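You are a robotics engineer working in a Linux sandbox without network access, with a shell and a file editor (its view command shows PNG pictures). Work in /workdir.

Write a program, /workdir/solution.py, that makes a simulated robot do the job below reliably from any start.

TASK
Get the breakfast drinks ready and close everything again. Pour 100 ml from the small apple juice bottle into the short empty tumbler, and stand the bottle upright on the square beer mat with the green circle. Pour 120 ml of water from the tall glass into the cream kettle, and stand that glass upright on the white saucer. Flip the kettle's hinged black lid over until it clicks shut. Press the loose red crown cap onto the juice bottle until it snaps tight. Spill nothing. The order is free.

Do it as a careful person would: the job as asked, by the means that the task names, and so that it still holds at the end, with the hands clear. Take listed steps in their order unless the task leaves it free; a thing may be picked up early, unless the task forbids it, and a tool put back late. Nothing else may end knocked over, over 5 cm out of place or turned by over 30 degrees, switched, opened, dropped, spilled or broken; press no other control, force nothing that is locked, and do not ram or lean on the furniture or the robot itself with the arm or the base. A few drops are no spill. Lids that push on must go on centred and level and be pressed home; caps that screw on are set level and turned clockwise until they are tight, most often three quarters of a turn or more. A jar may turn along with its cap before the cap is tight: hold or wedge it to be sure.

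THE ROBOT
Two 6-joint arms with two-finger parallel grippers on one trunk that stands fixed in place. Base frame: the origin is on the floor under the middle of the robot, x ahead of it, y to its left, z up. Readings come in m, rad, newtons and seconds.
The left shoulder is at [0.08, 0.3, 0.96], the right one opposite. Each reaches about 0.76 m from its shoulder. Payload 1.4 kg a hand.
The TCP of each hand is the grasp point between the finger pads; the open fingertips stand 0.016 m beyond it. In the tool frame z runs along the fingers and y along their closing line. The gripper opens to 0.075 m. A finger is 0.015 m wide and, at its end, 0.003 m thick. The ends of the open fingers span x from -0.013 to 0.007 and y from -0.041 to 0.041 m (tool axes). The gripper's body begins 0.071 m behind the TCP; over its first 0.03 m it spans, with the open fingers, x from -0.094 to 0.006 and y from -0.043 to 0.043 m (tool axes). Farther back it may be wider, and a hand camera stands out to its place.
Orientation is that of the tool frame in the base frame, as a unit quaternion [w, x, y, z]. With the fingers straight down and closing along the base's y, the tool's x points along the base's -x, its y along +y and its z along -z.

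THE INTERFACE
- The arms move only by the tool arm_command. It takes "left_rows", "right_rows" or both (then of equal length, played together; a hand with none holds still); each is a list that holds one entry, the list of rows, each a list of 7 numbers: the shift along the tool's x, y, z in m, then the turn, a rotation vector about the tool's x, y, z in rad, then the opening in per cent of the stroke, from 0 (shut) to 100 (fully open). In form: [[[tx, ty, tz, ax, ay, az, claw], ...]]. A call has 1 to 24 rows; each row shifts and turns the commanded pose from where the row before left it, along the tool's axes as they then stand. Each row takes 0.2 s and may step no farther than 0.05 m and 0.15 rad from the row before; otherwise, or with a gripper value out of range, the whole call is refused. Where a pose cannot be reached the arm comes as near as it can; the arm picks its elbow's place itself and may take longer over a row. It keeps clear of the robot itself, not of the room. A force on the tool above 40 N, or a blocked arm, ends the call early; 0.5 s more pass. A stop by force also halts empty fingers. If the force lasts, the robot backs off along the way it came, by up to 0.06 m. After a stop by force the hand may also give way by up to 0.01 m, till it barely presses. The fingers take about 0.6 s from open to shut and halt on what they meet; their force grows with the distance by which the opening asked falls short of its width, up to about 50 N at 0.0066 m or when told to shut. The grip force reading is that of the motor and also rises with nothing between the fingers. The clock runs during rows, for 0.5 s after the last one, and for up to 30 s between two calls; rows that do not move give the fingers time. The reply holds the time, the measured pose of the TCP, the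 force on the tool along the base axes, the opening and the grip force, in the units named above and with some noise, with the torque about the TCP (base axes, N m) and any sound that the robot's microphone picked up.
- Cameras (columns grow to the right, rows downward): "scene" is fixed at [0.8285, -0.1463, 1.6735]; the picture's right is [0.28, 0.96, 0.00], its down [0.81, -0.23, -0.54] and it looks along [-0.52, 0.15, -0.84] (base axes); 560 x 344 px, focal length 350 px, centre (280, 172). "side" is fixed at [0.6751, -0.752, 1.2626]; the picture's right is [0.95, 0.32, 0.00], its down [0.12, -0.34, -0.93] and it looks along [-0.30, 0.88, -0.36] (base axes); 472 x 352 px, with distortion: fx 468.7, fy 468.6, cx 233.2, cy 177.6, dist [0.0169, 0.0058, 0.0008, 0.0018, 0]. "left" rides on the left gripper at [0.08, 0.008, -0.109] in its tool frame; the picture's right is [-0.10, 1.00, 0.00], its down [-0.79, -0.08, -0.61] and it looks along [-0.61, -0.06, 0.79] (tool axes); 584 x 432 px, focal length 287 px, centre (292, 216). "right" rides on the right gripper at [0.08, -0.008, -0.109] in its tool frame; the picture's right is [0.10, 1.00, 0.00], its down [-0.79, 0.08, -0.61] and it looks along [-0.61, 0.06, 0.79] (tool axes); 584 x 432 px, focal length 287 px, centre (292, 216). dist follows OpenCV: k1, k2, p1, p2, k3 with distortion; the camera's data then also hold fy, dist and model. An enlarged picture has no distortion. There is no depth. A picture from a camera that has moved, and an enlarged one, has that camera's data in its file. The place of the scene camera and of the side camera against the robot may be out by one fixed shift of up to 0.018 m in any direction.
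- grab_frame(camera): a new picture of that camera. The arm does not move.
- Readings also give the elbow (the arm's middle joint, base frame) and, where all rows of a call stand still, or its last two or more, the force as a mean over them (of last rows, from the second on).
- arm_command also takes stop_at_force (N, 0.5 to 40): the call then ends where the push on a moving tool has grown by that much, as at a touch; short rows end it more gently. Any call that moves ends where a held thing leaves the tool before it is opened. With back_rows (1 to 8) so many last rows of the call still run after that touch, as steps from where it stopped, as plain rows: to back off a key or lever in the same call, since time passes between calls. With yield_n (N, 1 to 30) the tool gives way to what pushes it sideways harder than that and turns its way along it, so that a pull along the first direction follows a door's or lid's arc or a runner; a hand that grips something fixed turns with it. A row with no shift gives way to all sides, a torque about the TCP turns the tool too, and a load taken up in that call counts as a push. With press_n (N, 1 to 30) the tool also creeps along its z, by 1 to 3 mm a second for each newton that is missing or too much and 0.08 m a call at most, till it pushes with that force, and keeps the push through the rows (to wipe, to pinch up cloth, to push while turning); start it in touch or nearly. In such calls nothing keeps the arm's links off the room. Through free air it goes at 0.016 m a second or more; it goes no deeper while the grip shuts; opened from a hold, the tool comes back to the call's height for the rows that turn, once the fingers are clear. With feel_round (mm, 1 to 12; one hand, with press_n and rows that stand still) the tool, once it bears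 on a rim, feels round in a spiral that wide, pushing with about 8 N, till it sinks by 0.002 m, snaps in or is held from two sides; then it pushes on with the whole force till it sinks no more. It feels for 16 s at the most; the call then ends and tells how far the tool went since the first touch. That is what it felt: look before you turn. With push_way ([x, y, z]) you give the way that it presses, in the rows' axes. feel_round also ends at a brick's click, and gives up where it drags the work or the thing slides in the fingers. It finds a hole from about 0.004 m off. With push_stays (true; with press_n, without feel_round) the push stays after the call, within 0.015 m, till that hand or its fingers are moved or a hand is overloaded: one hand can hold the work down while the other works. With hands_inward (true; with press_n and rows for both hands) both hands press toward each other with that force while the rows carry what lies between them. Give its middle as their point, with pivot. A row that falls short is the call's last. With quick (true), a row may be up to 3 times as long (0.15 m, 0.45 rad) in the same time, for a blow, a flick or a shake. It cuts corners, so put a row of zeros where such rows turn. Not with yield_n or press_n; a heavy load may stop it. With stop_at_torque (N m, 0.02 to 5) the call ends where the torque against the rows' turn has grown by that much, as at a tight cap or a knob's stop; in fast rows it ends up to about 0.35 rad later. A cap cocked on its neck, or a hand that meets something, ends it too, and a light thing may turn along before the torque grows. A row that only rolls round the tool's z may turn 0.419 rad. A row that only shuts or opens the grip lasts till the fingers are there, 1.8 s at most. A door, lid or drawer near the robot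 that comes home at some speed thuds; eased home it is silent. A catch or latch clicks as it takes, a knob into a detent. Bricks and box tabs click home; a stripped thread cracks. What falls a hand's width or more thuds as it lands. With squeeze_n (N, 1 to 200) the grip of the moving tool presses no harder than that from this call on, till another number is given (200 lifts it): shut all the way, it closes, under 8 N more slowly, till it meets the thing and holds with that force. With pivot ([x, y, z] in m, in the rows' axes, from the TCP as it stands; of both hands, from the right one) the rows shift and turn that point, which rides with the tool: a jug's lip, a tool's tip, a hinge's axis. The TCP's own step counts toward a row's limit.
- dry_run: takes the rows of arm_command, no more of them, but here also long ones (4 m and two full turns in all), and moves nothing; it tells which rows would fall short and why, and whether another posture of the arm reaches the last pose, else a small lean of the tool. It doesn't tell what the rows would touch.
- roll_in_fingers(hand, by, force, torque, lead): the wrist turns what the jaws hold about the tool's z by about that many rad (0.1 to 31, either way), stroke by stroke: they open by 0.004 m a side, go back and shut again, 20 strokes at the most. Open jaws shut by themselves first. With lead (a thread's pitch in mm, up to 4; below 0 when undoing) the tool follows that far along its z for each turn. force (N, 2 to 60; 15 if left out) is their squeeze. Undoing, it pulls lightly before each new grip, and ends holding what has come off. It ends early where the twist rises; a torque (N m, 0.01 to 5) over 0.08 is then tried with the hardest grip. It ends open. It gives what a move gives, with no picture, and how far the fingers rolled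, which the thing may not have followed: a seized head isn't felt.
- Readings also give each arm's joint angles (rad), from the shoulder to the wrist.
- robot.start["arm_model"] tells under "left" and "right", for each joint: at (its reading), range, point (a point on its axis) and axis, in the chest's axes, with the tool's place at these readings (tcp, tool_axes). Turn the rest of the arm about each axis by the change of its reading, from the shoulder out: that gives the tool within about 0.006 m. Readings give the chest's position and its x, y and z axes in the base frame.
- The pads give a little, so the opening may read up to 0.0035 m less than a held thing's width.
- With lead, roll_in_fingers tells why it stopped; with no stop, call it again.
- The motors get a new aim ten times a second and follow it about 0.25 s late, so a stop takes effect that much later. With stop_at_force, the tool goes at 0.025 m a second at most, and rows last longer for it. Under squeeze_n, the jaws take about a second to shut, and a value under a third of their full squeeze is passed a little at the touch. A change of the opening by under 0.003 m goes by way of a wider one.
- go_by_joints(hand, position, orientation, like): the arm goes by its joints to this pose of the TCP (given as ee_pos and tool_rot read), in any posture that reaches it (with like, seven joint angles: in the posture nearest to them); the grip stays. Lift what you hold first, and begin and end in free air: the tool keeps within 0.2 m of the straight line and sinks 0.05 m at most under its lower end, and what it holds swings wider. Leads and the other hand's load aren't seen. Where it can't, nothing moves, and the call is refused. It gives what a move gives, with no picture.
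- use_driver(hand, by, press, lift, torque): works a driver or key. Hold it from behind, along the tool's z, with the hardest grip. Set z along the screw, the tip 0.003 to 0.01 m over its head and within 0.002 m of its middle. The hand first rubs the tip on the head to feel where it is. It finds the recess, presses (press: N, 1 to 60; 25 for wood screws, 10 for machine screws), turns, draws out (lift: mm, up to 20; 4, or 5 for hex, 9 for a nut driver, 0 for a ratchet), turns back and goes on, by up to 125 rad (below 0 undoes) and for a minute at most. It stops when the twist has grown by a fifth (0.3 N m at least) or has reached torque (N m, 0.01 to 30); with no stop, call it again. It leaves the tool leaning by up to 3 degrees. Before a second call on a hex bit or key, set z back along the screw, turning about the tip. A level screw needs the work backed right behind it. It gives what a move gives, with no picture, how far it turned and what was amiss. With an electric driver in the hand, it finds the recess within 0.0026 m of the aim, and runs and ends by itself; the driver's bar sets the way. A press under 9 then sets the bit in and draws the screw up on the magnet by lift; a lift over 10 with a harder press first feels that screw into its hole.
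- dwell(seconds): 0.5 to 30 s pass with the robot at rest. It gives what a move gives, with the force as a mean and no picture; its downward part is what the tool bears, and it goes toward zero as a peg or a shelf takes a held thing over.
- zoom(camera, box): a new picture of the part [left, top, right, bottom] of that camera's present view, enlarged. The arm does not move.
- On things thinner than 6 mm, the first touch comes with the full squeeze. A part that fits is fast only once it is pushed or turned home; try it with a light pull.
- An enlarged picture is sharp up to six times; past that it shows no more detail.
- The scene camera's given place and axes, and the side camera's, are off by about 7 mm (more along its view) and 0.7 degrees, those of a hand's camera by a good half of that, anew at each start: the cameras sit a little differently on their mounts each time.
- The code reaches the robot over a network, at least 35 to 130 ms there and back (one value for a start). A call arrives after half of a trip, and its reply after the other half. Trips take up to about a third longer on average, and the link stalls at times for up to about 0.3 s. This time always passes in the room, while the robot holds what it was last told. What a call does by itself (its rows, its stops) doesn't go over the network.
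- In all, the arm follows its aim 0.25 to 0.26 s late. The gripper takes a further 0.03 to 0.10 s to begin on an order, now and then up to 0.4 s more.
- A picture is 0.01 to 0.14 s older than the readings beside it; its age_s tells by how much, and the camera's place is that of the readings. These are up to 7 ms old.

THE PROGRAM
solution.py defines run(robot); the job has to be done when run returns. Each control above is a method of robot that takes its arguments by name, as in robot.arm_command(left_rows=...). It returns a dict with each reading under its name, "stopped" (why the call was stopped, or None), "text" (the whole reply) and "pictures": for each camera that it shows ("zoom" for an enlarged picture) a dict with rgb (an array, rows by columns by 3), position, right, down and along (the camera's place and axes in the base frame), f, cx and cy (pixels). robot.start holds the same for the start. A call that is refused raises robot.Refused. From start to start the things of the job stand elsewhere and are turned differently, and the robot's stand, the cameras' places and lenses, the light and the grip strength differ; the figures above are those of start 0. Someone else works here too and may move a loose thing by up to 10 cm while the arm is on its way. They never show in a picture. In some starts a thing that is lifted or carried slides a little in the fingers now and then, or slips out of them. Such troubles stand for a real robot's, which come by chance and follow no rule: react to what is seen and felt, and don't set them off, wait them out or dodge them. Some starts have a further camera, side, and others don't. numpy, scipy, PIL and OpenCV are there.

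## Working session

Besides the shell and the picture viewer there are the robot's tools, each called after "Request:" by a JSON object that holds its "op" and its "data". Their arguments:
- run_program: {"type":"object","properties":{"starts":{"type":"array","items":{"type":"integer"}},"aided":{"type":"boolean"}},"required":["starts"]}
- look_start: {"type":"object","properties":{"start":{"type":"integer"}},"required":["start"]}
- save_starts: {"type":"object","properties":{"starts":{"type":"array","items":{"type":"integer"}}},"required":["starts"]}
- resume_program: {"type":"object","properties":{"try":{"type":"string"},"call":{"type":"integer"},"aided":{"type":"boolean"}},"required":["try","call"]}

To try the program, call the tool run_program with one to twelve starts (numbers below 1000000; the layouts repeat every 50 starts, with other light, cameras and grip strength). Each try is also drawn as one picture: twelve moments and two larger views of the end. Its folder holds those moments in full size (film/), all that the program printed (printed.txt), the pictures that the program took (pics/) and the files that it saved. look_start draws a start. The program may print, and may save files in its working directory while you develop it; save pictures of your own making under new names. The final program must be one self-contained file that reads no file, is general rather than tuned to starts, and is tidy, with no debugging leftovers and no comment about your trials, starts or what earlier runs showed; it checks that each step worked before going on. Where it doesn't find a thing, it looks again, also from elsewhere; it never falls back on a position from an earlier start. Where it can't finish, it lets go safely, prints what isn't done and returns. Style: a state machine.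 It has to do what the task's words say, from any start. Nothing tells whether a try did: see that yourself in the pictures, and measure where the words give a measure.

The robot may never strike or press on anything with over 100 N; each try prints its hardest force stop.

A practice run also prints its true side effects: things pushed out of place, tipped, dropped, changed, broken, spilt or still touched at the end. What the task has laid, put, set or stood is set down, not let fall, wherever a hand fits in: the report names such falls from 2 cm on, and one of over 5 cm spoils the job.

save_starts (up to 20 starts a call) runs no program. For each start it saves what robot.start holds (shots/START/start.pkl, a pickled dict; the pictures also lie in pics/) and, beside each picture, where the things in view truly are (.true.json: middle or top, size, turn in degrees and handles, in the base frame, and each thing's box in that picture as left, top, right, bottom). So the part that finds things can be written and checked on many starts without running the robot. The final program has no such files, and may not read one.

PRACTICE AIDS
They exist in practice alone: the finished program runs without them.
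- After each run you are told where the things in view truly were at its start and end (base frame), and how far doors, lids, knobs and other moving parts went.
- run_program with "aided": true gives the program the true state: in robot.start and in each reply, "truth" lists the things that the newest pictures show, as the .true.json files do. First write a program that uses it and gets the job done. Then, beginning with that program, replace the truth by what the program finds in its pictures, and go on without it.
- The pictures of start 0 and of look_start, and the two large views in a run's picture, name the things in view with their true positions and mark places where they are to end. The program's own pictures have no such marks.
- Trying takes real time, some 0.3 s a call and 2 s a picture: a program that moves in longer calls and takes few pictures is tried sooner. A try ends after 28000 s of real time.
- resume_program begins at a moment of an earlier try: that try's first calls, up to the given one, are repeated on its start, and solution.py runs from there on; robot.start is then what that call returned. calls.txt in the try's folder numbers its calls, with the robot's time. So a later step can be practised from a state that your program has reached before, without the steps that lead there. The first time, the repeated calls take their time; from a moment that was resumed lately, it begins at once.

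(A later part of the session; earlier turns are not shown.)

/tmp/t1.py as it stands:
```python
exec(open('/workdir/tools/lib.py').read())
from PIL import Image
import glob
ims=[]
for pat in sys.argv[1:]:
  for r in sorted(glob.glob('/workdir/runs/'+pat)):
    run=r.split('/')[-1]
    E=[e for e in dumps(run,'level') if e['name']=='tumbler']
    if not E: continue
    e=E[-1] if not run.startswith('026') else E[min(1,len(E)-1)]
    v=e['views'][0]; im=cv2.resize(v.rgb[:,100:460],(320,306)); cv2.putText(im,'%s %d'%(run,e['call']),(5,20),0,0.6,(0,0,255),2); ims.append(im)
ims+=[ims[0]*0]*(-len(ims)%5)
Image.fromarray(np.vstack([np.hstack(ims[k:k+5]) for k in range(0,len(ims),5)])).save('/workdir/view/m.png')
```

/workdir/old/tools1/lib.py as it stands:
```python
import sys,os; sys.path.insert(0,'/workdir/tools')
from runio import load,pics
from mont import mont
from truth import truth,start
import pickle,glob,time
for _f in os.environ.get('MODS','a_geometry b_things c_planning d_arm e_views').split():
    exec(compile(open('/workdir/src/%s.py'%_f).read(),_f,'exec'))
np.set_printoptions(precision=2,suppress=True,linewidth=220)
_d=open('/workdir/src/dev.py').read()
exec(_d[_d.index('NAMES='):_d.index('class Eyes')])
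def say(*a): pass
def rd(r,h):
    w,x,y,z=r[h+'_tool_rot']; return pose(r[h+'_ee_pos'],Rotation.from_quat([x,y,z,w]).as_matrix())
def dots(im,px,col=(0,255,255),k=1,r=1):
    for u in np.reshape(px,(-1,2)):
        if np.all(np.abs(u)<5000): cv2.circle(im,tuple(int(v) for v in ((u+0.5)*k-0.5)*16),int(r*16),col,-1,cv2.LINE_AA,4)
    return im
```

View /workdir/view/k.png

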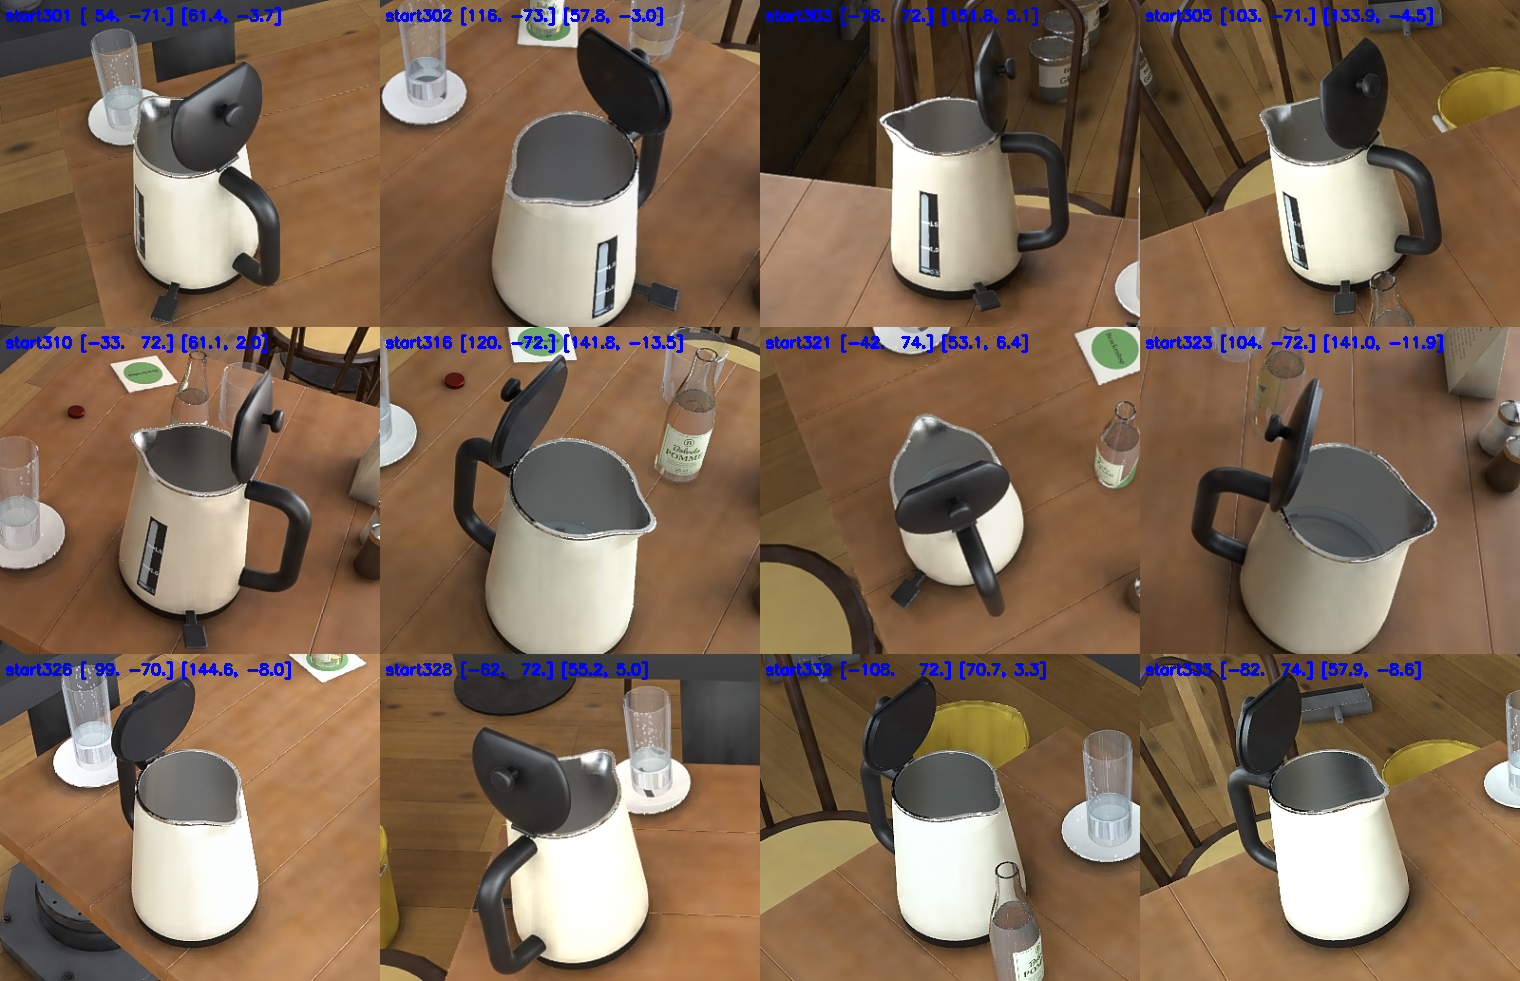

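```bash
cd /workdir && OMP_NUM_THREADS=1 python3 /tmp/t1.py '066_*'; cp -r src old/src_066; python3 tools/final.py; wc solution.py; grep -n "say\|dump\|Rec\b\|true_error\|open(\|pickle\|truth\|TRUE\|LAST" solution.py; sed -n 1,190p solution.py
```

```text
UNUSED LOCAL row aims_for
2017 lines
  2016  11754 101528 solution.py
"""Gets the breakfast drinks ready: pours juice and water, stands the vessels on their stands, shuts lid and cap.

The hands' cameras and the scene camera survey the table and are calibrated on what they see. Each pour is made in
pulses, with the level read from pictures in between. The job itself is the state machine at the end of this file.
"""

import re
from collections import Counter
from copy import copy
from dataclasses import dataclass
from functools import partial

import cv2
import numpy as np
from scipy.spatial.transform import Rotation

# ---------------------------------------------------------------------------------------------------------------
# Poses are 4 x 4 matrices in the base frame; most helpers also take stacks of them.
# ---------------------------------------------------------------------------------------------------------------

UP = np.array([0.0, 0.0, 1.0])
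TABLE_Z = 0.746
rad = np.radians


def unit(v):
    v = np.asarray(v, float)
    return v / np.maximum(np.linalg.norm(v, axis=-1, keepdims=True), 1e-12)


def heading(angle):
    angle = np.asarray(angle, float)
    return np.stack([np.cos(angle), np.sin(angle), np.zeros_like(angle)], -1)


def bearing(v):
    return np.arctan2(v[..., 1], v[..., 0])


def rot(vector):
    vector = np.asarray(vector, float)
    return Rotation.from_rotvec(vector.reshape(-1, 3)).as_matrix().reshape(vector.shape + (3,))


def rotvec(matrix):
    return Rotation.from_matrix(matrix.reshape(-1, 3, 3)).as_rotvec().reshape(matrix.shape[:-1])


def rot_about(axis, angle):
    """Rotation about the coordinate axis 0, 1 or 2."""
    angle = np.asarray(angle, float)
    out = np.zeros(angle.shape + (3, 3))
    i, j = (axis + 1) % 3, (axis + 2) % 3
    out[..., axis, axis] = 1
    out[..., i, i] = out[..., j, j] = np.cos(angle)
    out[..., j, i] = np.sin(angle)
    out[..., i, j] = -np.sin(angle)
    return out


def pose(place=(0, 0, 0), axes=np.eye(3)):
    place = np.asarray(place, float)
    out = np.zeros(np.broadcast_shapes(place.shape[:-1], axes.shape[:-2]) + (4, 4))
    out[..., :3, :3], out[..., :3, 3], out[..., 3, 3] = axes, place, 1
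    return out


def shifted(frame, by):
    return pose(frame[..., :3, 3] + by, frame[..., :3, :3])


def apply(frame, points):
    """Points (n, 3) given in a frame, or in each of a stack of frames, in the parent's axes."""
    return np.asarray(points, float) @ np.swapaxes(frame[..., :3, :3], -1, -2) + frame[..., None, :3, 3]


def tool_axes(yaw, pitch, roll=0.0):
    """Tool axes with the fingers pointing along yaw and by pitch below the horizon."""
    return rot_about(2, yaw) @ rot_about(1, np.asarray(pitch) + np.pi / 2) @ rot_about(2, roll)


def gap_between(a, b):
    """Distance and angle between poses."""
    cosine = ((a[..., :3, :3] * b[..., :3, :3]).sum((-1, -2)) - 1) / 2
    return np.linalg.norm(a[..., :3, 3] - b[..., :3, 3], axis=-1), np.arccos(np.clip(cosine, -1, 1))


def blend(a, b, share):
    share = np.asarray(share, float)[..., None]
    turn = rotvec(np.swapaxes(a[..., :3, :3], -1, -2) @ b[..., :3, :3])
    return pose(a[..., :3, 3] + share * (b[..., :3, 3] - a[..., :3, 3]), a[..., :3, :3] @ rot(share * turn))


def densify(path, step=0.02, turn=0.12):
    out = [np.asarray(path[:1])]
    for a, b in zip(path[:-1], path[1:]):
        distance, angle = gap_between(a, b)
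        count = max(1, int(np.ceil(max(distance / step, angle / turn))))
        out.append(blend(a, b, np.arange(1, count + 1) / count))
    return np.concatenate(out)


# ---------------------------------------------------------------------------------------------------------------
# The arms. Angles: base yaw, shoulder, elbow, wrist pitch, wrist yaw, roll, with the same signs for both arms.
# ---------------------------------------------------------------------------------------------------------------

SIDE = {"left": 1.0, "right": -1.0}
UPPER_ARM, FOREARM, FOREARM_BEND, WRIST_LINK = 0.264, 0.2522, 0.2402, 0.074
WRIST_TO_TCP = np.array([0.044, 0.0, 0.1663])
JOINT_LOW = np.array([-1.9, -1.536, 0.035, -1.536, -1.536, -2.06])
JOINT_HIGH = np.array([1.9, 2.06, 3.05, 1.536, 1.536, 2.06])
STROKE = 0.075
NO_BALLS = np.zeros((0, 4))
FINGER_END = 0.016
FINGER_BALLS = np.array([[-0.002, 0.001, 0.008, 0.009], [-0.006, 0.003, -0.008, 0.012],
                         [-0.010, 0.006, -0.028, 0.017], [-0.010, 0.011, -0.055, 0.019],
                         [-0.040, 0.010, -0.056, 0.018], [-0.076, 0.009, -0.069, 0.019]])
BODY_BALLS = np.array([[x, y, -0.085, 0.018] for x in (-0.011, -0.044, -0.077) for y in (-0.028, 0.0, 0.028)]
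                      + [[-0.044, 0, z, 0.033] for z in (-0.115, -0.145, -0.175)]
                      + [[x, 0, -0.123, 0.011] for x in (0.0, 0.02, 0.04, 0.06)] + [[0.083, 0, -0.121, 0.022]])
ROUGH_HAND = np.array([[0, 0, -0.03, 0.06], [-0.04, 0, -0.1, 0.07], [0.07, 0, -0.12, 0.04]])
WRIST_BALLS = np.array([[-0.066, 0, 0.07, 0.046], [-0.03, 0, 0.03, 0.036], [0, 0, 0, 0.046]])


class Chain:
    """The links of one arm. offsets: by how much each joint truly stands beyond its motor's angle."""

    def __init__(self, hand, offsets=np.zeros(6), shift=np.zeros(3)):
        self.base, self.offsets = np.array([0.06, 0.3 * SIDE[hand], 0.96]) + shift, offsets

    def solve(self, tool):
        """Motor angles for tool poses, and the slack (rad) to the nearest limit, below zero where out of reach."""
        axes = tool[..., :3, :3]
        wrist = tool[..., :3, 3] - axes @ WRIST_TO_TCP - self.base
        yaw, radius = bearing(wrist), np.hypot(wrist[..., 0], wrist[..., 1])
        local = rot_about(2, -yaw) @ axes
        sideways = np.arcsin(np.clip(local[..., 1, 2], -1, 1))
        pitch = np.pi / 2 + np.arctan2(-local[..., 2, 2], local[..., 0, 2])
        pitch = np.where(pitch < -0.5, pitch + 2 * np.pi, pitch)
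        out, up = radius - 0.02 - WRIST_LINK * np.sin(pitch), wrist[..., 2] - WRIST_LINK * np.cos(pitch)
        cosine = (out ** 2 + up ** 2 - UPPER_ARM ** 2 - FOREARM ** 2) / (2 * UPPER_ARM * FOREARM)
        bend = np.arccos(np.clip(cosine, -1, 1))
        shoulder = np.arctan2(out, up) - np.arctan2(FOREARM * np.sin(bend), UPPER_ARM + FOREARM * np.cos(bend))
        elbow = bend + FOREARM_BEND
        roll = bearing((rot_about(0, sideways) @ rot_about(1, -pitch) @ local)[..., :, 0])
        joints = np.stack([yaw, shoulder, elbow, pitch - shoulder - elbow, sideways, roll], -1) - self.offsets
        slack = np.minimum(joints - JOINT_LOW, JOINT_HIGH - joints).min(-1)
        return joints, np.minimum.reduce([slack, (0.97 - cosine) * 2, (radius - 0.07) * 5, 1.4 - np.abs(sideways)])

    def joints(self, tool):
        return self.solve(tool)[0]

    def links(self, joints):
        """Shoulder and elbow places, the frame of the wrist link, and the tool pose."""
        joints = joints + self.offsets
        plane = rot_about(2, joints[..., 0])
        upper, fore, pitch = np.moveaxis(np.cumsum(joints[..., 1:4], -1), -1, 0)
        shoulder = self.base + 0.02 * plane[..., 0]
        elbow = shoulder + UPPER_ARM * (plane @ rot_about(1, upper))[..., 2]
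        wrist = pose(elbow + FOREARM * (plane @ rot_about(1, fore - FOREARM_BEND))[..., 2], plane @ rot_about(1, pitch))
        axes = wrist[..., :3, :3] @ rot_about(0, -joints[..., 4]) @ rot_about(2, joints[..., 5])
        tcp = wrist[..., :3, 3] + WRIST_LINK * wrist[..., :3, 2] + axes @ WRIST_TO_TCP
        return shoulder, elbow, wrist, pose(tcp, axes)

    def tool(self, joints):
        return self.links(joints)[3]

    def lever_arms(self, joints, point):
        """How fast a point on the tool rises with each joint."""
        nudged = joints[..., None, :] + 1e-4 * np.vstack([np.zeros(6), np.eye(6)])
        heights = apply(self.tool(nudged), [point])[..., 0, 2]
        return (heights[..., 1:] - heights[..., :1]) / 1e-4

    def balls(self, joints, on_tool):
        """Centres and radii of the balls that cover what rides on the tool, the wrist, the forearm and the elbow."""
        _, elbow, wrist, tool = self.links(joints)
        shares = np.linspace(0, 0.8, 5)[:, None]
        forearm = elbow[..., None, :] * (1 - shares) + wrist[..., None, :3, 3] * shares
        centres = np.concatenate([apply(tool, on_tool[:, :3]), apply(wrist, WRIST_BALLS[:, :3]), forearm], -2)
        return centres, np.concatenate([on_tool[:, 3], WRIST_BALLS[:, 3], np.full(len(shares), 0.052)])


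def hand_balls(width=STROKE):
    """Balls (x, y, z, radius) in the tool frame that cover the hand; the fingers come first, from their tips on."""
    finger = FINGER_BALLS + [0, width / 2, 0, 0]
    return np.vstack([np.stack([finger, finger * [1, -1, 1, 1]], 1).reshape(-1, 4), BODY_BALLS])


# ---------------------------------------------------------------------------------------------------------------
# The things on the table. Profiles are rows of (height, radius); a thing's place is the middle of its foot.
```

View /workdir/view/m.png

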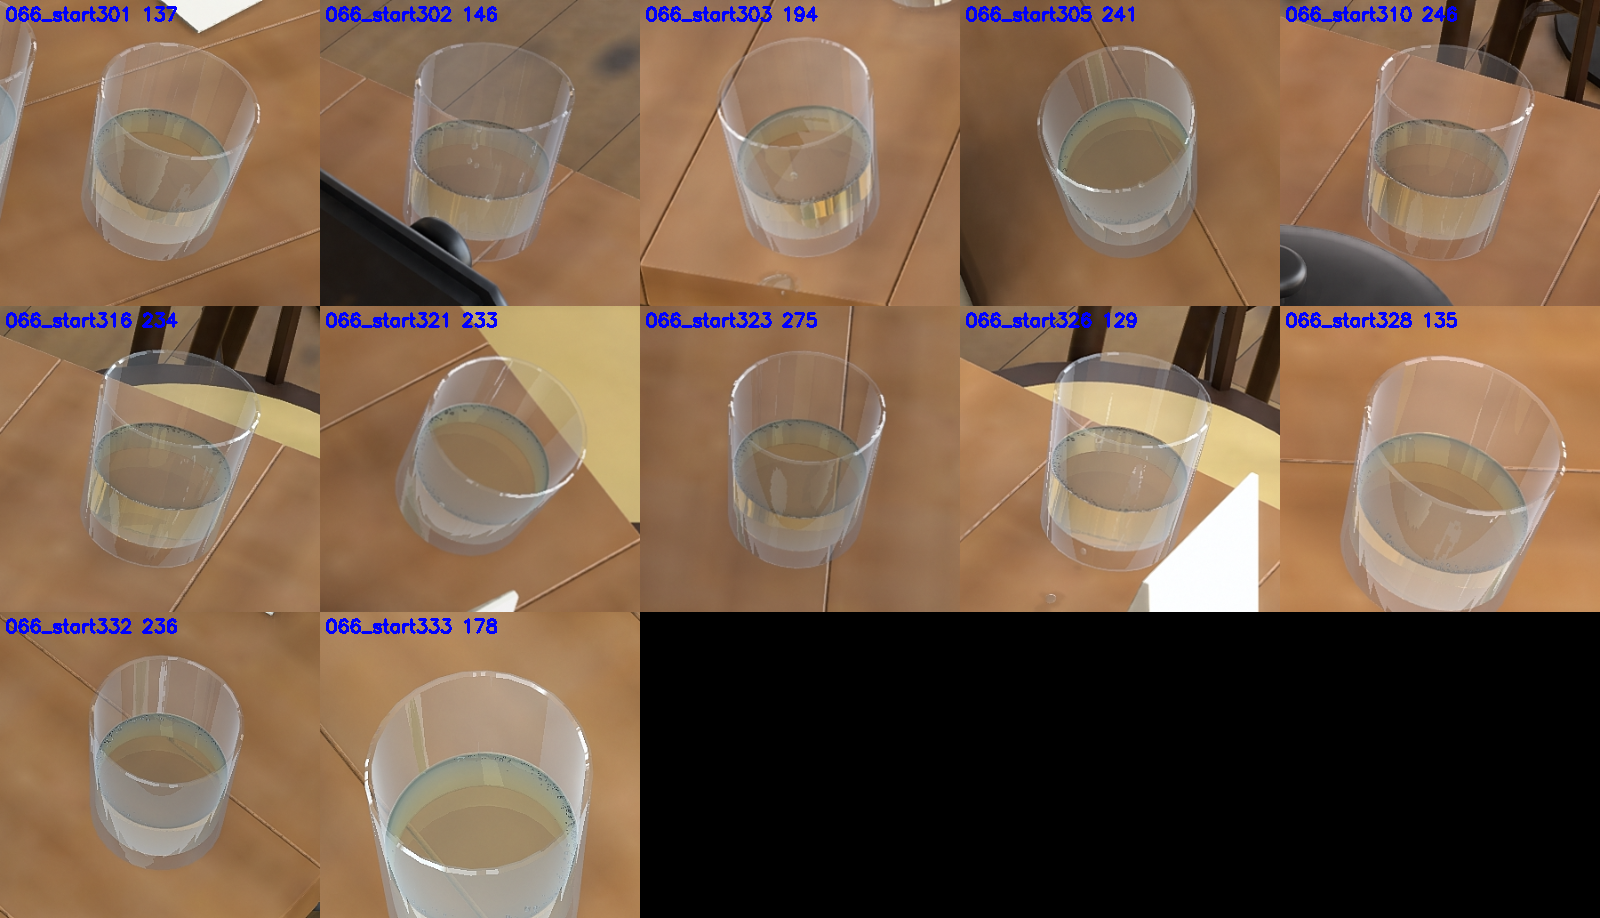

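```bash
cd /workdir && python3 -m py_compile solution.py && python3 -c "
import importlib.util as u
s=u.spec_from_file_location('s','solution.py'); m=u.module_from_spec(s); import sys; sys.modules['s']=m; s.loader.exec_module(m); print(m.run)" && tail -12 solution.py && grep -n "#" solution.py | grep -v -- "-----" && cp solution.py old/final_067.py && md5sum solution.py
```

```text
<function run at 0x7fca6402fa60>
            place = self.table.seat(self.drink.stand)
            self.hover_over(place)
        self.set_down(place)

    def finish(self):
        print("Not done: " + ", ".join(self.to_do) if self.to_do else "All done.")
        for drink in self.drinks.values():
            print(f"Poured {drink.poured:.0f} ml of {drink.amount} ml into the {drink.receiver}.")


def run(robot):
    Job(robot).run()
18:# Poses are 4 x 4 matrices in the base frame; most helpers also take stacks of them.
104:# The arms. Angles: base yaw, shoulder, elbow, wrist pitch, wrist yaw, roll, with the same signs for both arms.
190:# The things on the table. Profiles are rows of (height, radius); a thing's place is the middle of its foot.
314:# Planning: every choice of a pose or a path is the one with the most room to things, robot and joint limits.
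651:# Driving an arm. Its joints are springs with friction, so each command leads the goal by the sag that the load will
652:# cause and by the drag of each joint that has to move.
843:# Pictures. A thing is where the edges that it would show agree best with the edges in the pictures.
1020:# Finding the things, and finding out from them where the cameras and the hands truly are.
1207:# What the robot knows of the table, and the looks by which it keeps that knowledge true.
1475:# The job, as a state machine: each state does one step, checks it and returns the next state.
0609ecad116e5f6ebe5f6984986fa0fe  solution.py
```

Request:
{"op": "run_program", "data": {"starts": [35,36,37,38,39,40,41,42,43,44,45,46]}}

```text
start 35: the program ran to its end; ended at 374 s after 294 calls; force stops 0; side effects: none; picture: runs/067_start35/film.png
truly, at the start (base frame, m): apple juice bottle middle [0.555, 0.045, 0.841], turned 133.0 degrees; whisky tumbler middle [0.698, 0.31, 0.79], turned 0.0 degrees; beer mat middle [0.495, 0.264, 0.747], turned 121.0 degrees; highball glass middle [0.435, 0.079, 0.821], turned 125.0 degrees; kettle middle [0.579, -0.181, 0.844], turned 167.0 degrees; left saucer middle [0.303, -0.071, 0.753], turned 179.0 degrees; kettle lid middle [0.558, -0.176, 1.002], turned to 81.8 degrees (shut 0.0, open 82.0); crown cap middle [0.35, 0.11, 0.75], turned 90.0 degrees; kettle switch middle [0.579, -0.081, 0.768], turned to 0.0 degrees (shut 0.0, open 14.0); table menu middle [0.82, 0.19, 0.816], turned -90.0 degrees
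truly, at the end (base frame, m): apple juice bottle middle [0.495, 0.264, 0.843], turned 153.0 degrees; whisky tumbler middle [0.698, 0.31, 0.79], turned 0.0 degrees; beer mat middle [0.495, 0.264, 0.747], turned 121.0 degrees; highball glass middle [0.296, -0.065, 0.828], turned -175.0 degrees; kettle middle [0.579, -0.181, 0.844], turned 167.0 degrees; left saucer middle [0.303, -0.071, 0.753], turned 179.0 degrees; kettle lid middle [0.607, -0.188, 0.945], turned to -0.0 degrees (shut 0.0, open 82.0); crown cap middle [0.495, 0.264, 0.938], turned 122.0 degrees
truly, parts that move: kettle lid turns from 0 (shut) to 82 (open) degrees: 81.8 at the start, -0 to 81.8 on the way, -0 at the end; kettle switch turns from 0 (shut) to 14 (open) degrees: 0 at the start, 0 to 0 on the way, 0 at the end
All done.
Poured 100 ml of 100 ml into the tumbler.
Poured 118 ml of 120 ml into the kettle.

start 36: the program ran to its end; ended at 372 s after 283 calls; force stops 0; side effects: none; picture: runs/067_start36/film.png
truly, at the start (base frame, m): apple juice bottle middle [0.691, -0.03, 0.841], turned -115.0 degrees; whisky tumbler middle [0.598, 0.197, 0.79], turned -54.0 degrees; beer mat middle [0.365, 0.243, 0.747], turned 140.0 degrees; highball glass middle [0.476, -0.004, 0.821], turned 17.0 degrees; kettle middle [0.584, -0.202, 0.844], turned -96.0 degrees; left saucer middle [0.402, -0.135, 0.753], turned 114.0 degrees; kettle lid middle [0.582, -0.224, 1.002], turned to 81.8 degrees (shut 0.0, open 82.0); kettle switch middle [0.485, -0.216, 0.768], turned to 0.0 degrees (shut 0.0, open 14.0); crown cap middle [0.4, 0.06, 0.75], turned 90.0 degrees
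truly, at the end (base frame, m): apple juice bottle middle [0.364, 0.243, 0.843], turned -135.0 degrees; whisky tumbler middle [0.598, 0.197, 0.79], turned -54.0 degrees; beer mat middle [0.365, 0.243, 0.747], turned 140.0 degrees; highball glass middle [0.404, -0.138, 0.827], turned -18.0 degrees; kettle middle [0.584, -0.202, 0.844], turned -96.0 degrees; left saucer middle [0.402, -0.135, 0.753], turned 114.0 degrees; kettle lid middle [0.587, -0.174, 0.945], turned to -0.0 degrees (shut 0.0, open 82.0); crown cap middle [0.364, 0.243, 0.938], turned -142.0 degrees
truly, parts that move: kettle lid turns from 0 (shut) to 82 (open) degrees: 81.8 at the start, -0 to 81.8 on the way, -0 at the end; kettle switch turns from 0 (shut) to 14 (open) degrees: 0 at the start, 0 to 0 on the way, 0 at the end
All done.
Poured 101 ml of 100 ml into the tumbler.
Poured 118 ml of 120 ml into the kettle.

start 37: the program ran to its end; ended at 401 s after 292 calls; force stops 0; side effects: none; picture: runs/067_start37/film.png
truly, at the start (base frame, m): apple juice bottle middle [0.626, 0.111, 0.841], turned 31.0 degrees; whisky tumbler middle [0.477, 0.23, 0.79], turned 14.0 degrees; beer mat middle [0.277, 0.287, 0.747], turned -15.0 degrees; highball glass middle [0.486, 0.025, 0.821], turned -13.0 degrees; kettle middle [0.566, -0.122, 0.844], turned -2.0 degrees; left saucer middle [0.279, -0.123, 0.753], turned -6.0 degrees; kettle lid middle [0.588, -0.123, 1.002], turned to 81.8 degrees (shut 0.0, open 82.0); kettle switch middle [0.586, -0.22, 0.768], turned to 0.0 degrees (shut 0.0, open 14.0); crown cap middle [0.3, 0.11, 0.75], turned 90.0 degrees; table menu middle [0.77, 0.19, 0.816], turned -90.0 degrees
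truly, at the end (base frame, m): apple juice bottle middle [0.276, 0.292, 0.843], turned 65.0 degrees; whisky tumbler middle [0.477, 0.23, 0.79], turned 14.0 degrees; beer mat middle [0.277, 0.287, 0.747], turned -15.0 degrees; highball glass middle [0.281, -0.124, 0.827], turned -58.0 degrees; kettle middle [0.566, -0.122, 0.844], turned -2.0 degrees; left saucer middle [0.279, -0.123, 0.753], turned -6.0 degrees; kettle lid middle [0.538, -0.121, 0.945], turned to -0.0 degrees (shut 0.0, open 82.0); crown cap middle [0.276, 0.292, 0.938], turned 125.0 degrees
truly, parts that move: kettle lid turns from 0 (shut) to 82 (open) degrees: 81.8 at the start, -0 to 81.8 on the way, -0 at the end; kettle switch turns from 0 (shut) to 14 (open) degrees: 0 at the start, 0 to 0 on the way, 0 at the end
All done.
Poured 103 ml of 100 ml into the tumbler.
Poured 120 ml of 120 ml into the kettle.

start 38: the program ran to its end; ended at 521 s after 375 calls; force stops 0; side effects: spilled 10 ml or g; something was spilt; picture: runs/067_start38/film.png
truly, at the start (base frame, m): apple juice bottle middle [0.527, 0.303, 0.841], turned -127.0 degrees; whisky tumbler middle [0.672, 0.205, 0.79], turned -95.0 degrees; beer mat middle [0.429, 0.302, 0.747], turned -83.0 degrees; highball glass middle [0.562, 0.161, 0.821], turned -20.0 degrees; kettle middle [0.558, -0.087, 0.844], turned 171.0 degrees; left saucer middle [0.337, -0.151, 0.753], turned -64.0 degrees; kettle lid middle [0.536, -0.084, 1.002], turned to 81.8 degrees (shut 0.0, open 82.0); kettle switch middle [0.55, 0.012, 0.768], turned to 0.0 degrees (shut 0.0, open 14.0); crown cap middle [0.35, 0.16, 0.75], turned 90.0 degrees
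truly, at the end (base frame, m): apple juice bottle middle [0.428, 0.303, 0.843], turned -126.0 degrees; whisky tumbler middle [0.672, 0.205, 0.79], turned -95.0 degrees; beer mat middle [0.429, 0.302, 0.747], turned -83.0 degrees; highball glass middle [0.334, -0.151, 0.827], turned 15.0 degrees; kettle middle [0.558, -0.087, 0.844], turned 171.0 degrees; left saucer middle [0.337, -0.151, 0.753], turned -64.0 degrees; kettle lid middle [0.586, -0.092, 0.945], turned to -0.0 degrees (shut 0.0, open 82.0); crown cap middle [0.428, 0.303, 0.938], turned 115.0 degrees
truly, parts that move: kettle lid turns from 0 (shut) to 82 (open) degrees: 81.8 at the start, -0 to 81.8 on the way, -0 at the end; kettle switch turns from 0 (shut) to 14 (open) degrees: 0 at the start, 0 to 0 on the way, 0 at the end
Trouble with the bottle: the bottle slipped in the fingers
Trouble with the glass: the glass slipped in the fingers
All done.
Poured 100 ml of 100 ml into the tumbler.
Poured 116 ml of 120 ml into the kettle.

start 39: the program ran to its end; ended at 554 s after 453 calls; force stops 0; side effects: none; picture: runs/067_start39/film.png
truly, at the start (base frame, m): apple juice bottle middle [0.525, -0.019, 0.841], turned 89.0 degrees; whisky tumbler middle [0.657, 0.206, 0.79], turned -77.0 degrees; beer mat middle [0.435, 0.176, 0.747], turned -45.0 degrees; highball glass middle [0.665, -0.024, 0.821], turned 167.0 degrees; kettle middle [0.565, -0.196, 0.844], turned 89.0 degrees; left saucer middle [0.365, -0.148, 0.753], turned -111.0 degrees; kettle lid middle [0.565, -0.174, 1.002], turned to 81.8 degrees (shut 0.0, open 82.0); crown cap middle [0.4, 0.06, 0.75], turned 90.0 degrees; kettle switch middle [0.662, -0.173, 0.768], turned to 0.0 degrees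 (shut 0.0, open 14.0)
truly, at the end (base frame, m): apple juice bottle middle [0.437, 0.177, 0.843], turned 144.0 degrees; whisky tumbler middle [0.657, 0.206, 0.79], turned -77.0 degrees; beer mat middle [0.435, 0.176, 0.747], turned -45.0 degrees; highball glass middle [0.664, -0.028, 0.821], turned 164.0 degrees; kettle middle [0.565, -0.196, 0.844], turned 89.0 degrees; left saucer middle [0.365, -0.148, 0.753], turned -111.0 degrees; kettle lid middle [0.565, -0.174, 1.002], turned to 81.8 degrees (shut 0.0, open 82.0); crown cap middle [0.437, 0.177, 0.938], turned 109.0 degrees
truly, parts that move: kettle lid turns from 0 (shut) to 82 (open) degrees: 81.8 at the start, 81.8 to 81.8 on the way, 81.8 at the end; kettle switch turns from 0 (shut) to 14 (open) degrees: 0 at the start, 0 to 0 on the way, 0 at the end
Trouble with the bottle: the bottle slipped in the fingers
Trouble with the glass: no free way for the right hand
Trouble with the glass: no free way for the right hand
Trouble with the glass: no free way for the right hand
Trouble with the glass: no free way for the right hand
Trouble with the glass: no free way for the right hand
Trouble with the glass: no free way for the right hand
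Not done: glass, lid
Poured 98 ml of 100 ml into the tumbler.
Poured 0 ml of 120 ml into the kettle.

start 40: the program ran to its end; ended at 384 s after 291 calls; force stops 0; side effects: none; picture: runs/067_start40/film.png
truly, at the start (base frame, m): apple juice bottle middle [0.471, 0.196, 0.841], turned -62.0 degrees; whisky tumbler middle [0.673, 0.235, 0.79], turned -58.0 degrees; beer mat middle [0.324, 0.202, 0.747], turned 119.0 degrees; highball glass middle [0.489, 0.105, 0.821], turned -106.0 degrees; kettle middle [0.583, -0.07, 0.844], turned 103.0 degrees; left saucer middle [0.279, -0.064, 0.753], turned 108.0 degrees; kettle lid middle [0.578, -0.049, 1.002], turned to 81.8 degrees (shut 0.0, open 82.0); crown cap middle [0.3, 0.11, 0.75], turned 90.0 degrees; table menu middle [0.77, 0.19, 0.816], turned -90.0 degrees; kettle switch middle [0.672, -0.025, 0.768], turned to 0.0 degrees (shut 0.0, open 14.0)
truly, at the end (base frame, m): apple juice bottle middle [0.327, 0.199, 0.843], turned -77.0 degrees; whisky tumbler middle [0.673, 0.235, 0.79], turned -58.0 degrees; beer mat middle [0.324, 0.202, 0.747], turned 119.0 degrees; highball glass middle [0.277, -0.063, 0.827], turned -62.0 degrees; kettle middle [0.583, -0.07, 0.844], turned 103.0 degrees; left saucer middle [0.279, -0.064, 0.753], turned 108.0 degrees; kettle lid middle [0.589, -0.098, 0.945], turned to -0.0 degrees (shut 0.0, open 82.0); crown cap middle [0.327, 0.199, 0.938], turned 126.0 degrees
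truly, parts that move: kettle lid turns from 0 (shut) to 82 (open) degrees: 81.8 at the start, -0 to 81.8 on the way, -0 at the end; kettle switch turns from 0 (shut) to 14 (open) degrees: 0 at the start, 0 to 0 on the way, 0 at the end
All done.
Poured 101 ml of 100 ml into the tumbler.
Poured 123 ml of 120 ml into the kettle.

start 41: the program ran to its end; ended at 472 s after 348 calls; force stops 0; side effects: none; picture: runs/067_start41/film.png
truly, at the start (base frame, m): apple juice bottle middle [0.558, 0.264, 0.841], turned -95.0 degrees; whisky tumbler middle [0.672, 0.264, 0.79], turned -79.0 degrees; beer mat middle [0.375, 0.276, 0.747], turned -109.0 degrees; highball glass middle [0.395, 0.122, 0.821], turned -133.0 degrees; kettle middle [0.578, -0.019, 0.844], turned -70.0 degrees; left saucer middle [0.308, -0.041, 0.753], turned 62.0 degrees; kettle lid middle [0.586, -0.04, 1.002], turned to 81.8 degrees (shut 0.0, open 82.0); crown cap middle [0.3, 0.16, 0.75], turned 90.0 degrees; kettle switch middle [0.496, -0.076, 0.768], turned to 0.0 degrees (shut 0.0, open 14.0); table menu middle [0.77, 0.24, 0.816], turned -90.0 degrees; salt cellar middle [0.79, 0.12, 0.785], turned 90.0 degrees
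truly, at the end (base frame, m): apple juice bottle middle [0.376, 0.271, 0.843], turned -131.0 degrees; whisky tumbler middle [0.672, 0.264, 0.79], turned -80.0 degrees; beer mat middle [0.375, 0.276, 0.747], turned -109.0 degrees; highball glass middle [0.306, -0.044, 0.827], turned -148.0 degrees; kettle middle [0.578, -0.019, 0.844], turned -70.0 degrees; left saucer middle [0.308, -0.041, 0.753], turned 62.0 degrees; kettle lid middle [0.569, 0.007, 0.945], turned to -0.0 degrees (shut 0.0, open 82.0); crown cap middle [0.376, 0.271, 0.938], turned 125.0 degrees
truly, parts that move: kettle lid turns from 0 (shut) to 82 (open) degrees: 81.8 at the start, -0 to 81.8 on the way, -0 at the end; kettle switch turns from 0 (shut) to 14 (open) degrees: 0 at the start, 0 to 0 on the way, 0 at the end
All done.
Poured 99 ml of 100 ml into the tumbler.
Poured 125 ml of 120 ml into the kettle.

start 42: the program ran to its end; ended at 430 s after 321 calls; force stops 0; side effects: none; picture: runs/067_start42/film.png
truly, at the start (base frame, m): apple juice bottle middle [0.418, 0.052, 0.841], turned -162.0 degrees; whisky tumbler middle [0.605, 0.284, 0.79], turned 129.0 degrees; beer mat middle [0.474, 0.152, 0.747], turned -88.0 degrees; highball glass middle [0.587, -0.003, 0.821], turned -59.0 degrees; kettle middle [0.547, -0.197, 0.844], turned 98.0 degrees; left saucer middle [0.324, -0.215, 0.753], turned 41.0 degrees; kettle lid middle [0.544, -0.175, 1.002], turned to 81.8 degrees (shut 0.0, open 82.0); crown cap middle [0.35, 0.06, 0.75], turned 90.0 degrees; kettle switch middle [0.64, -0.159, 0.768], turned to 0.0 degrees (shut 0.0, open 14.0)
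truly, at the end (base frame, m): apple juice bottle middle [0.474, 0.15, 0.843], turned -141.0 degrees; whisky tumbler middle [0.605, 0.284, 0.79], turned 129.0 degrees; beer mat middle [0.474, 0.152, 0.747], turned -88.0 degrees; highball glass middle [0.325, -0.213, 0.827], turned 2.0 degrees; kettle middle [0.547, -0.197, 0.844], turned 98.0 degrees; left saucer middle [0.324, -0.215, 0.753], turned 41.0 degrees; kettle lid middle [0.551, -0.225, 0.945], turned to -0.0 degrees (shut 0.0, open 82.0); crown cap middle [0.474, 0.15, 0.938], turned 113.0 degrees
truly, parts that move: kettle lid turns from 0 (shut) to 82 (open) degrees: 81.8 at the start, -0 to 81.8 on the way, -0 at the end; kettle switch turns from 0 (shut) to 14 (open) degrees: 0 at the start, 0 to 0 on the way, 0 at the end
All done.
Poured 100 ml of 100 ml into the tumbler.
Poured 116 ml of 120 ml into the kettle.

start 43: the program ran to its end; ended at 362 s after 283 calls; force stops 0; side effects: none; picture: runs/067_start43/film.png
truly, at the start (base frame, m): apple juice bottle middle [0.532, 0.086, 0.841], turned 166.0 degrees; whisky tumbler middle [0.625, 0.174, 0.79], turned -10.0 degrees; beer mat middle [0.423, 0.203, 0.747], turned -117.0 degrees; highball glass middle [0.392, 0.031, 0.821], turned -122.0 degrees; kettle middle [0.494, -0.249, 0.844], turned -6.0 degrees; left saucer middle [0.297, -0.199, 0.753], turned -92.0 degrees; kettle lid middle [0.516, -0.251, 1.002], turned to 81.8 degrees (shut 0.0, open 82.0); kettle switch middle [0.509, -0.348, 0.768], turned to 0.0 degrees (shut 0.0, open 14.0); crown cap middle [0.3, 0.06, 0.75], turned 90.0 degrees; table menu middle [0.77, 0.14, 0.816], turned -90.0 degrees
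truly, at the end (base frame, m): apple juice bottle middle [0.422, 0.207, 0.843], turned -180.0 degrees; whisky tumbler middle [0.625, 0.174, 0.79], turned -10.0 degrees; beer mat middle [0.423, 0.203, 0.747], turned -117.0 degrees; highball glass middle [0.294, -0.204, 0.827], turned -118.0 degrees; kettle middle [0.494, -0.249, 0.844], turned -6.0 degrees; left saucer middle [0.297, -0.199, 0.753], turned -92.0 degrees; kettle lid middle [0.466, -0.246, 0.945], turned to -0.0 degrees (shut 0.0, open 82.0); crown cap middle [0.422, 0.207, 0.938], turned -126.0 degrees; kettle switch middle [0.509, -0.348, 0.768], turned to 0.0 degrees (shut 0.0, open 14.0)
truly, parts that move: kettle lid turns from 0 (shut) to 82 (open) degrees: 81.8 at the start, -0 to 81.8 on the way, -0 at the end; kettle switch turns from 0 (shut) to 14 (open) degrees: 0 at the start, 0 to 0 on the way, 0 at the end
All done.
Poured 103 ml of 100 ml into the tumbler.
Poured 114 ml of 120 ml into the kettle.

start 44: the program ran to its end; ended at 680 s after 516 calls; force stops 0; side effects: none; picture: runs/067_start44/film.png
truly, at the start (base frame, m): apple juice bottle middle [0.442, 0.15, 0.841], turned -82.0 degrees; whisky tumbler middle [0.726, 0.193, 0.79], turned 166.0 degrees; beer mat middle [0.408, 0.301, 0.747], turned -48.0 degrees; highball glass middle [0.577, 0.007, 0.821], turned 115.0 degrees; kettle middle [0.555, -0.181, 0.844], turned 1.0 degrees; left saucer middle [0.31, -0.117, 0.753], turned -86.0 degrees; kettle lid middle [0.577, -0.18, 1.002], turned to 81.8 degrees (shut 0.0, open 82.0); kettle switch middle [0.58, -0.277, 0.768], turned to 0.0 degrees (shut 0.0, open 14.0); crown cap middle [0.35, 0.11, 0.75], turned 90.0 degrees; table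 menu middle [0.82, 0.19, 0.816], turned -90.0 degrees
truly, at the end (base frame, m): apple juice bottle middle [0.414, 0.305, 0.843], turned 11.0 degrees; whisky tumbler middle [0.726, 0.193, 0.79], turned 166.0 degrees; beer mat middle [0.408, 0.301, 0.747], turned -48.0 degrees; highball glass middle [0.312, -0.124, 0.828], turned 66.0 degrees; kettle middle [0.556, -0.183, 0.844], turned 4.0 degrees; left saucer middle [0.31, -0.117, 0.753], turned -86.0 degrees; kettle lid middle [0.578, -0.181, 1.002], turned to 82.0 degrees (shut 0.0, open 82.0); crown cap middle [0.414, 0.305, 0.938], turned -123.0 degrees
truly, parts that move: kettle lid turns from 0 (shut) to 82 (open) degrees: 81.8 at the start, 81.8 to 82 on the way, 82 at the end; kettle switch turns from 0 (shut) to 14 (open) degrees: 0 at the start, 0 to 0 on the way, 0 at the end
Trouble with the lid: the lid did not click
Trouble with the lid: the lid did not click
Trouble with the lid: the lid did not click
Trouble with the bottle: the bottle slipped in the fingers
Trouble with the lid: the lid did not click
Trouble with the lid: the lid did not click
Trouble with the lid: the lid did not click
Not done: lid
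Poured 95 ml of 100 ml into the tumbler.
Poured 119 ml of 120 ml into the kettle.

start 45: the program ran to its end; ended at 408 s after 309 calls; force stops 0; side effects: none; picture: runs/067_start45/film.png
truly, at the start (base frame, m): apple juice bottle middle [0.525, 0.21, 0.841], turned -157.0 degrees; whisky tumbler middle [0.702, 0.153, 0.79], turned -3.0 degrees; beer mat middle [0.338, 0.278, 0.747], turned 75.0 degrees; highball glass middle [0.435, 0.019, 0.821], turned -11.0 degrees; kettle middle [0.633, -0.14, 0.844], turned 89.0 degrees; left saucer middle [0.316, -0.12, 0.753], turned 76.0 degrees; kettle lid middle [0.633, -0.118, 1.002], turned to 81.8 degrees (shut 0.0, open 82.0); crown cap middle [0.35, 0.06, 0.75], turned 90.0 degrees; kettle switch middle [0.73, -0.117, 0.768], turned to 0.0 degrees (shut 0.0, open 14.0)
truly, at the end (base frame, m): apple juice bottle middle [0.337, 0.276, 0.843], turned 161.0 degrees; whisky tumbler middle [0.702, 0.153, 0.79], turned -3.0 degrees; beer mat middle [0.338, 0.278, 0.747], turned 75.0 degrees; highball glass middle [0.315, -0.119, 0.827], turned 49.0 degrees; kettle middle [0.633, -0.14, 0.844], turned 89.0 degrees; left saucer middle [0.316, -0.12, 0.753], turned 76.0 degrees; kettle lid middle [0.633, -0.168, 0.945], turned to -0.0 degrees (shut 0.0, open 82.0); crown cap middle [0.337, 0.276, 0.938], turned -120.0 degrees
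truly, parts that move: kettle lid turns from 0 (shut) to 82 (open) degrees: 81.8 at the start, -0 to 81.8 on the way, -0 at the end; kettle switch turns from 0 (shut) to 14 (open) degrees: 0 at the start, 0 to 0 on the way, 0 at the end
All done.
Poured 98 ml of 100 ml into the tumbler.
Poured 122 ml of 120 ml into the kettle.

start 46: the program ran to its end; ended at 396 s after 289 calls; force stops 0; side effects: none; picture: runs/067_start46/film.png
truly, at the start (base frame, m): apple juice bottle middle [0.523, 0.166, 0.841], turned -54.0 degrees; whisky tumbler middle [0.738, 0.176, 0.79], turned 148.0 degrees; beer mat middle [0.41, 0.307, 0.747], turned -165.0 degrees; highball glass middle [0.584, 0.022, 0.821], turned -39.0 degrees; kettle middle [0.638, -0.159, 0.844], turned -82.0 degrees; left saucer middle [0.379, -0.062, 0.753], turned -169.0 degrees; kettle lid middle [0.642, -0.181, 1.002], turned to 81.8 degrees (shut 0.0, open 82.0); kettle switch middle [0.546, -0.196, 0.768], turned to 0.0 degrees (shut 0.0, open 14.0); crown cap middle [0.4, 0.11, 0.75], turned 90.0 degrees
truly, at the end (base frame, m): apple juice bottle middle [0.412, 0.309, 0.843], turned -13.0 degrees; whisky tumbler middle [0.738, 0.176, 0.79], turned 148.0 degrees; beer mat middle [0.41, 0.307, 0.747], turned -165.0 degrees; highball glass middle [0.376, -0.059, 0.827], turned 26.0 degrees; kettle middle [0.638, -0.159, 0.844], turned -82.0 degrees; left saucer middle [0.379, -0.062, 0.753], turned -169.0 degrees; kettle lid middle [0.635, -0.131, 0.945], turned to -0.0 degrees (shut 0.0, open 82.0); crown cap middle [0.412, 0.309, 0.938], turned 121.0 degrees
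truly, parts that move: kettle lid turns from 0 (shut) to 82 (open) degrees: 81.8 at the start, -0 to 81.8 on the way, -0 at the end; kettle switch turns from 0 (shut) to 14 (open) degrees: 0 at the start, 0 to 0 on the way, 0 at the end
All done.
Poured 97 ml of 100 ml into the tumbler.
Poured 121 ml of 120 ml into the kettle.
```

```bash
cd /workdir; ls; wc -l src/*.py; ls runs | grep 067; cat runs/067_start38/printed.txt; echo; cat runs/067_start39/printed.txt; echo; cat runs/067_start44/printed.txt
```

```text
__pycache__
old
pics
runs
shots
snaps
solution.py
src
start0
tools
view
   186 src/a_geometry.py
    35 src/audit.py
   124 src/b_things.py
   337 src/c_planning.py
   192 src/d_arm.py
    66 src/dev.py
    52 src/devbase.py
   177 src/e_views.py
    44 src/exp1.py
    34 src/exp10.py
    34 src/exp11.py
    20 src/exp12.py
    25 src/exp13.py
    26 src/exp14.py
    10 src/exp15.py
    13 src/exp16.py
    13 src/exp17.py
    13 src/exp18.py
    21 src/exp19.py
    24 src/exp2.py
    18 src/exp20.py
    19 src/exp21.py
    17 src/exp22.py
    15 src/exp3.py
    45 src/exp4.py
    65 src/exp5.py
    11 src/exp6.py
    32 src/exp7.py
    21 src/exp8.py
    43 src/exp9.py
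    60 src/exp_arm.py
   189 src/f_finding.py
   275 src/g_table.py
   569 src/h_job.py
    60 src/kin.py
    15 src/ref.py
    14 src/restore.py
    19 src/stray.py
  2933 total
067_start35
067_start36
067_start37
067_start38
067_start39
067_start40
067_start41
067_start42
067_start43
067_start44
067_start45
067_start46
Trouble with the bottle: the bottle slipped in the fingers
Trouble with the glass: the glass slipped in the fingers
All done.
Poured 100 ml of 100 ml into the tumbler.
Poured 116 ml of 120 ml into the kettle.

Trouble with the bottle: the bottle slipped in the fingers
Trouble with the glass: no free way for the right hand
Trouble with the glass: no free way for the right hand
Trouble with the glass: no free way for the right hand
Trouble with the glass: no free way for the right hand
Trouble with the glass: no free way for the right hand
Trouble with the glass: no free way for the right hand
Not done: glass, lid
Poured 98 ml of 100 ml into the tumbler.
Poured 0 ml of 120 ml into the kettle.

Trouble with the lid: the lid did not click
Trouble with the lid: the lid did not click
Trouble with the lid: the lid did not click
Trouble with the bottle: the bottle slipped in the fingers
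Trouble with the lid: the lid did not click
Trouble with the lid: the lid did not click
Trouble with the lid: the lid did not click
Not done: lid
Poured 95 ml of 100 ml into the tumbler.
Poured 119 ml of 120 ml into the kettle.
```

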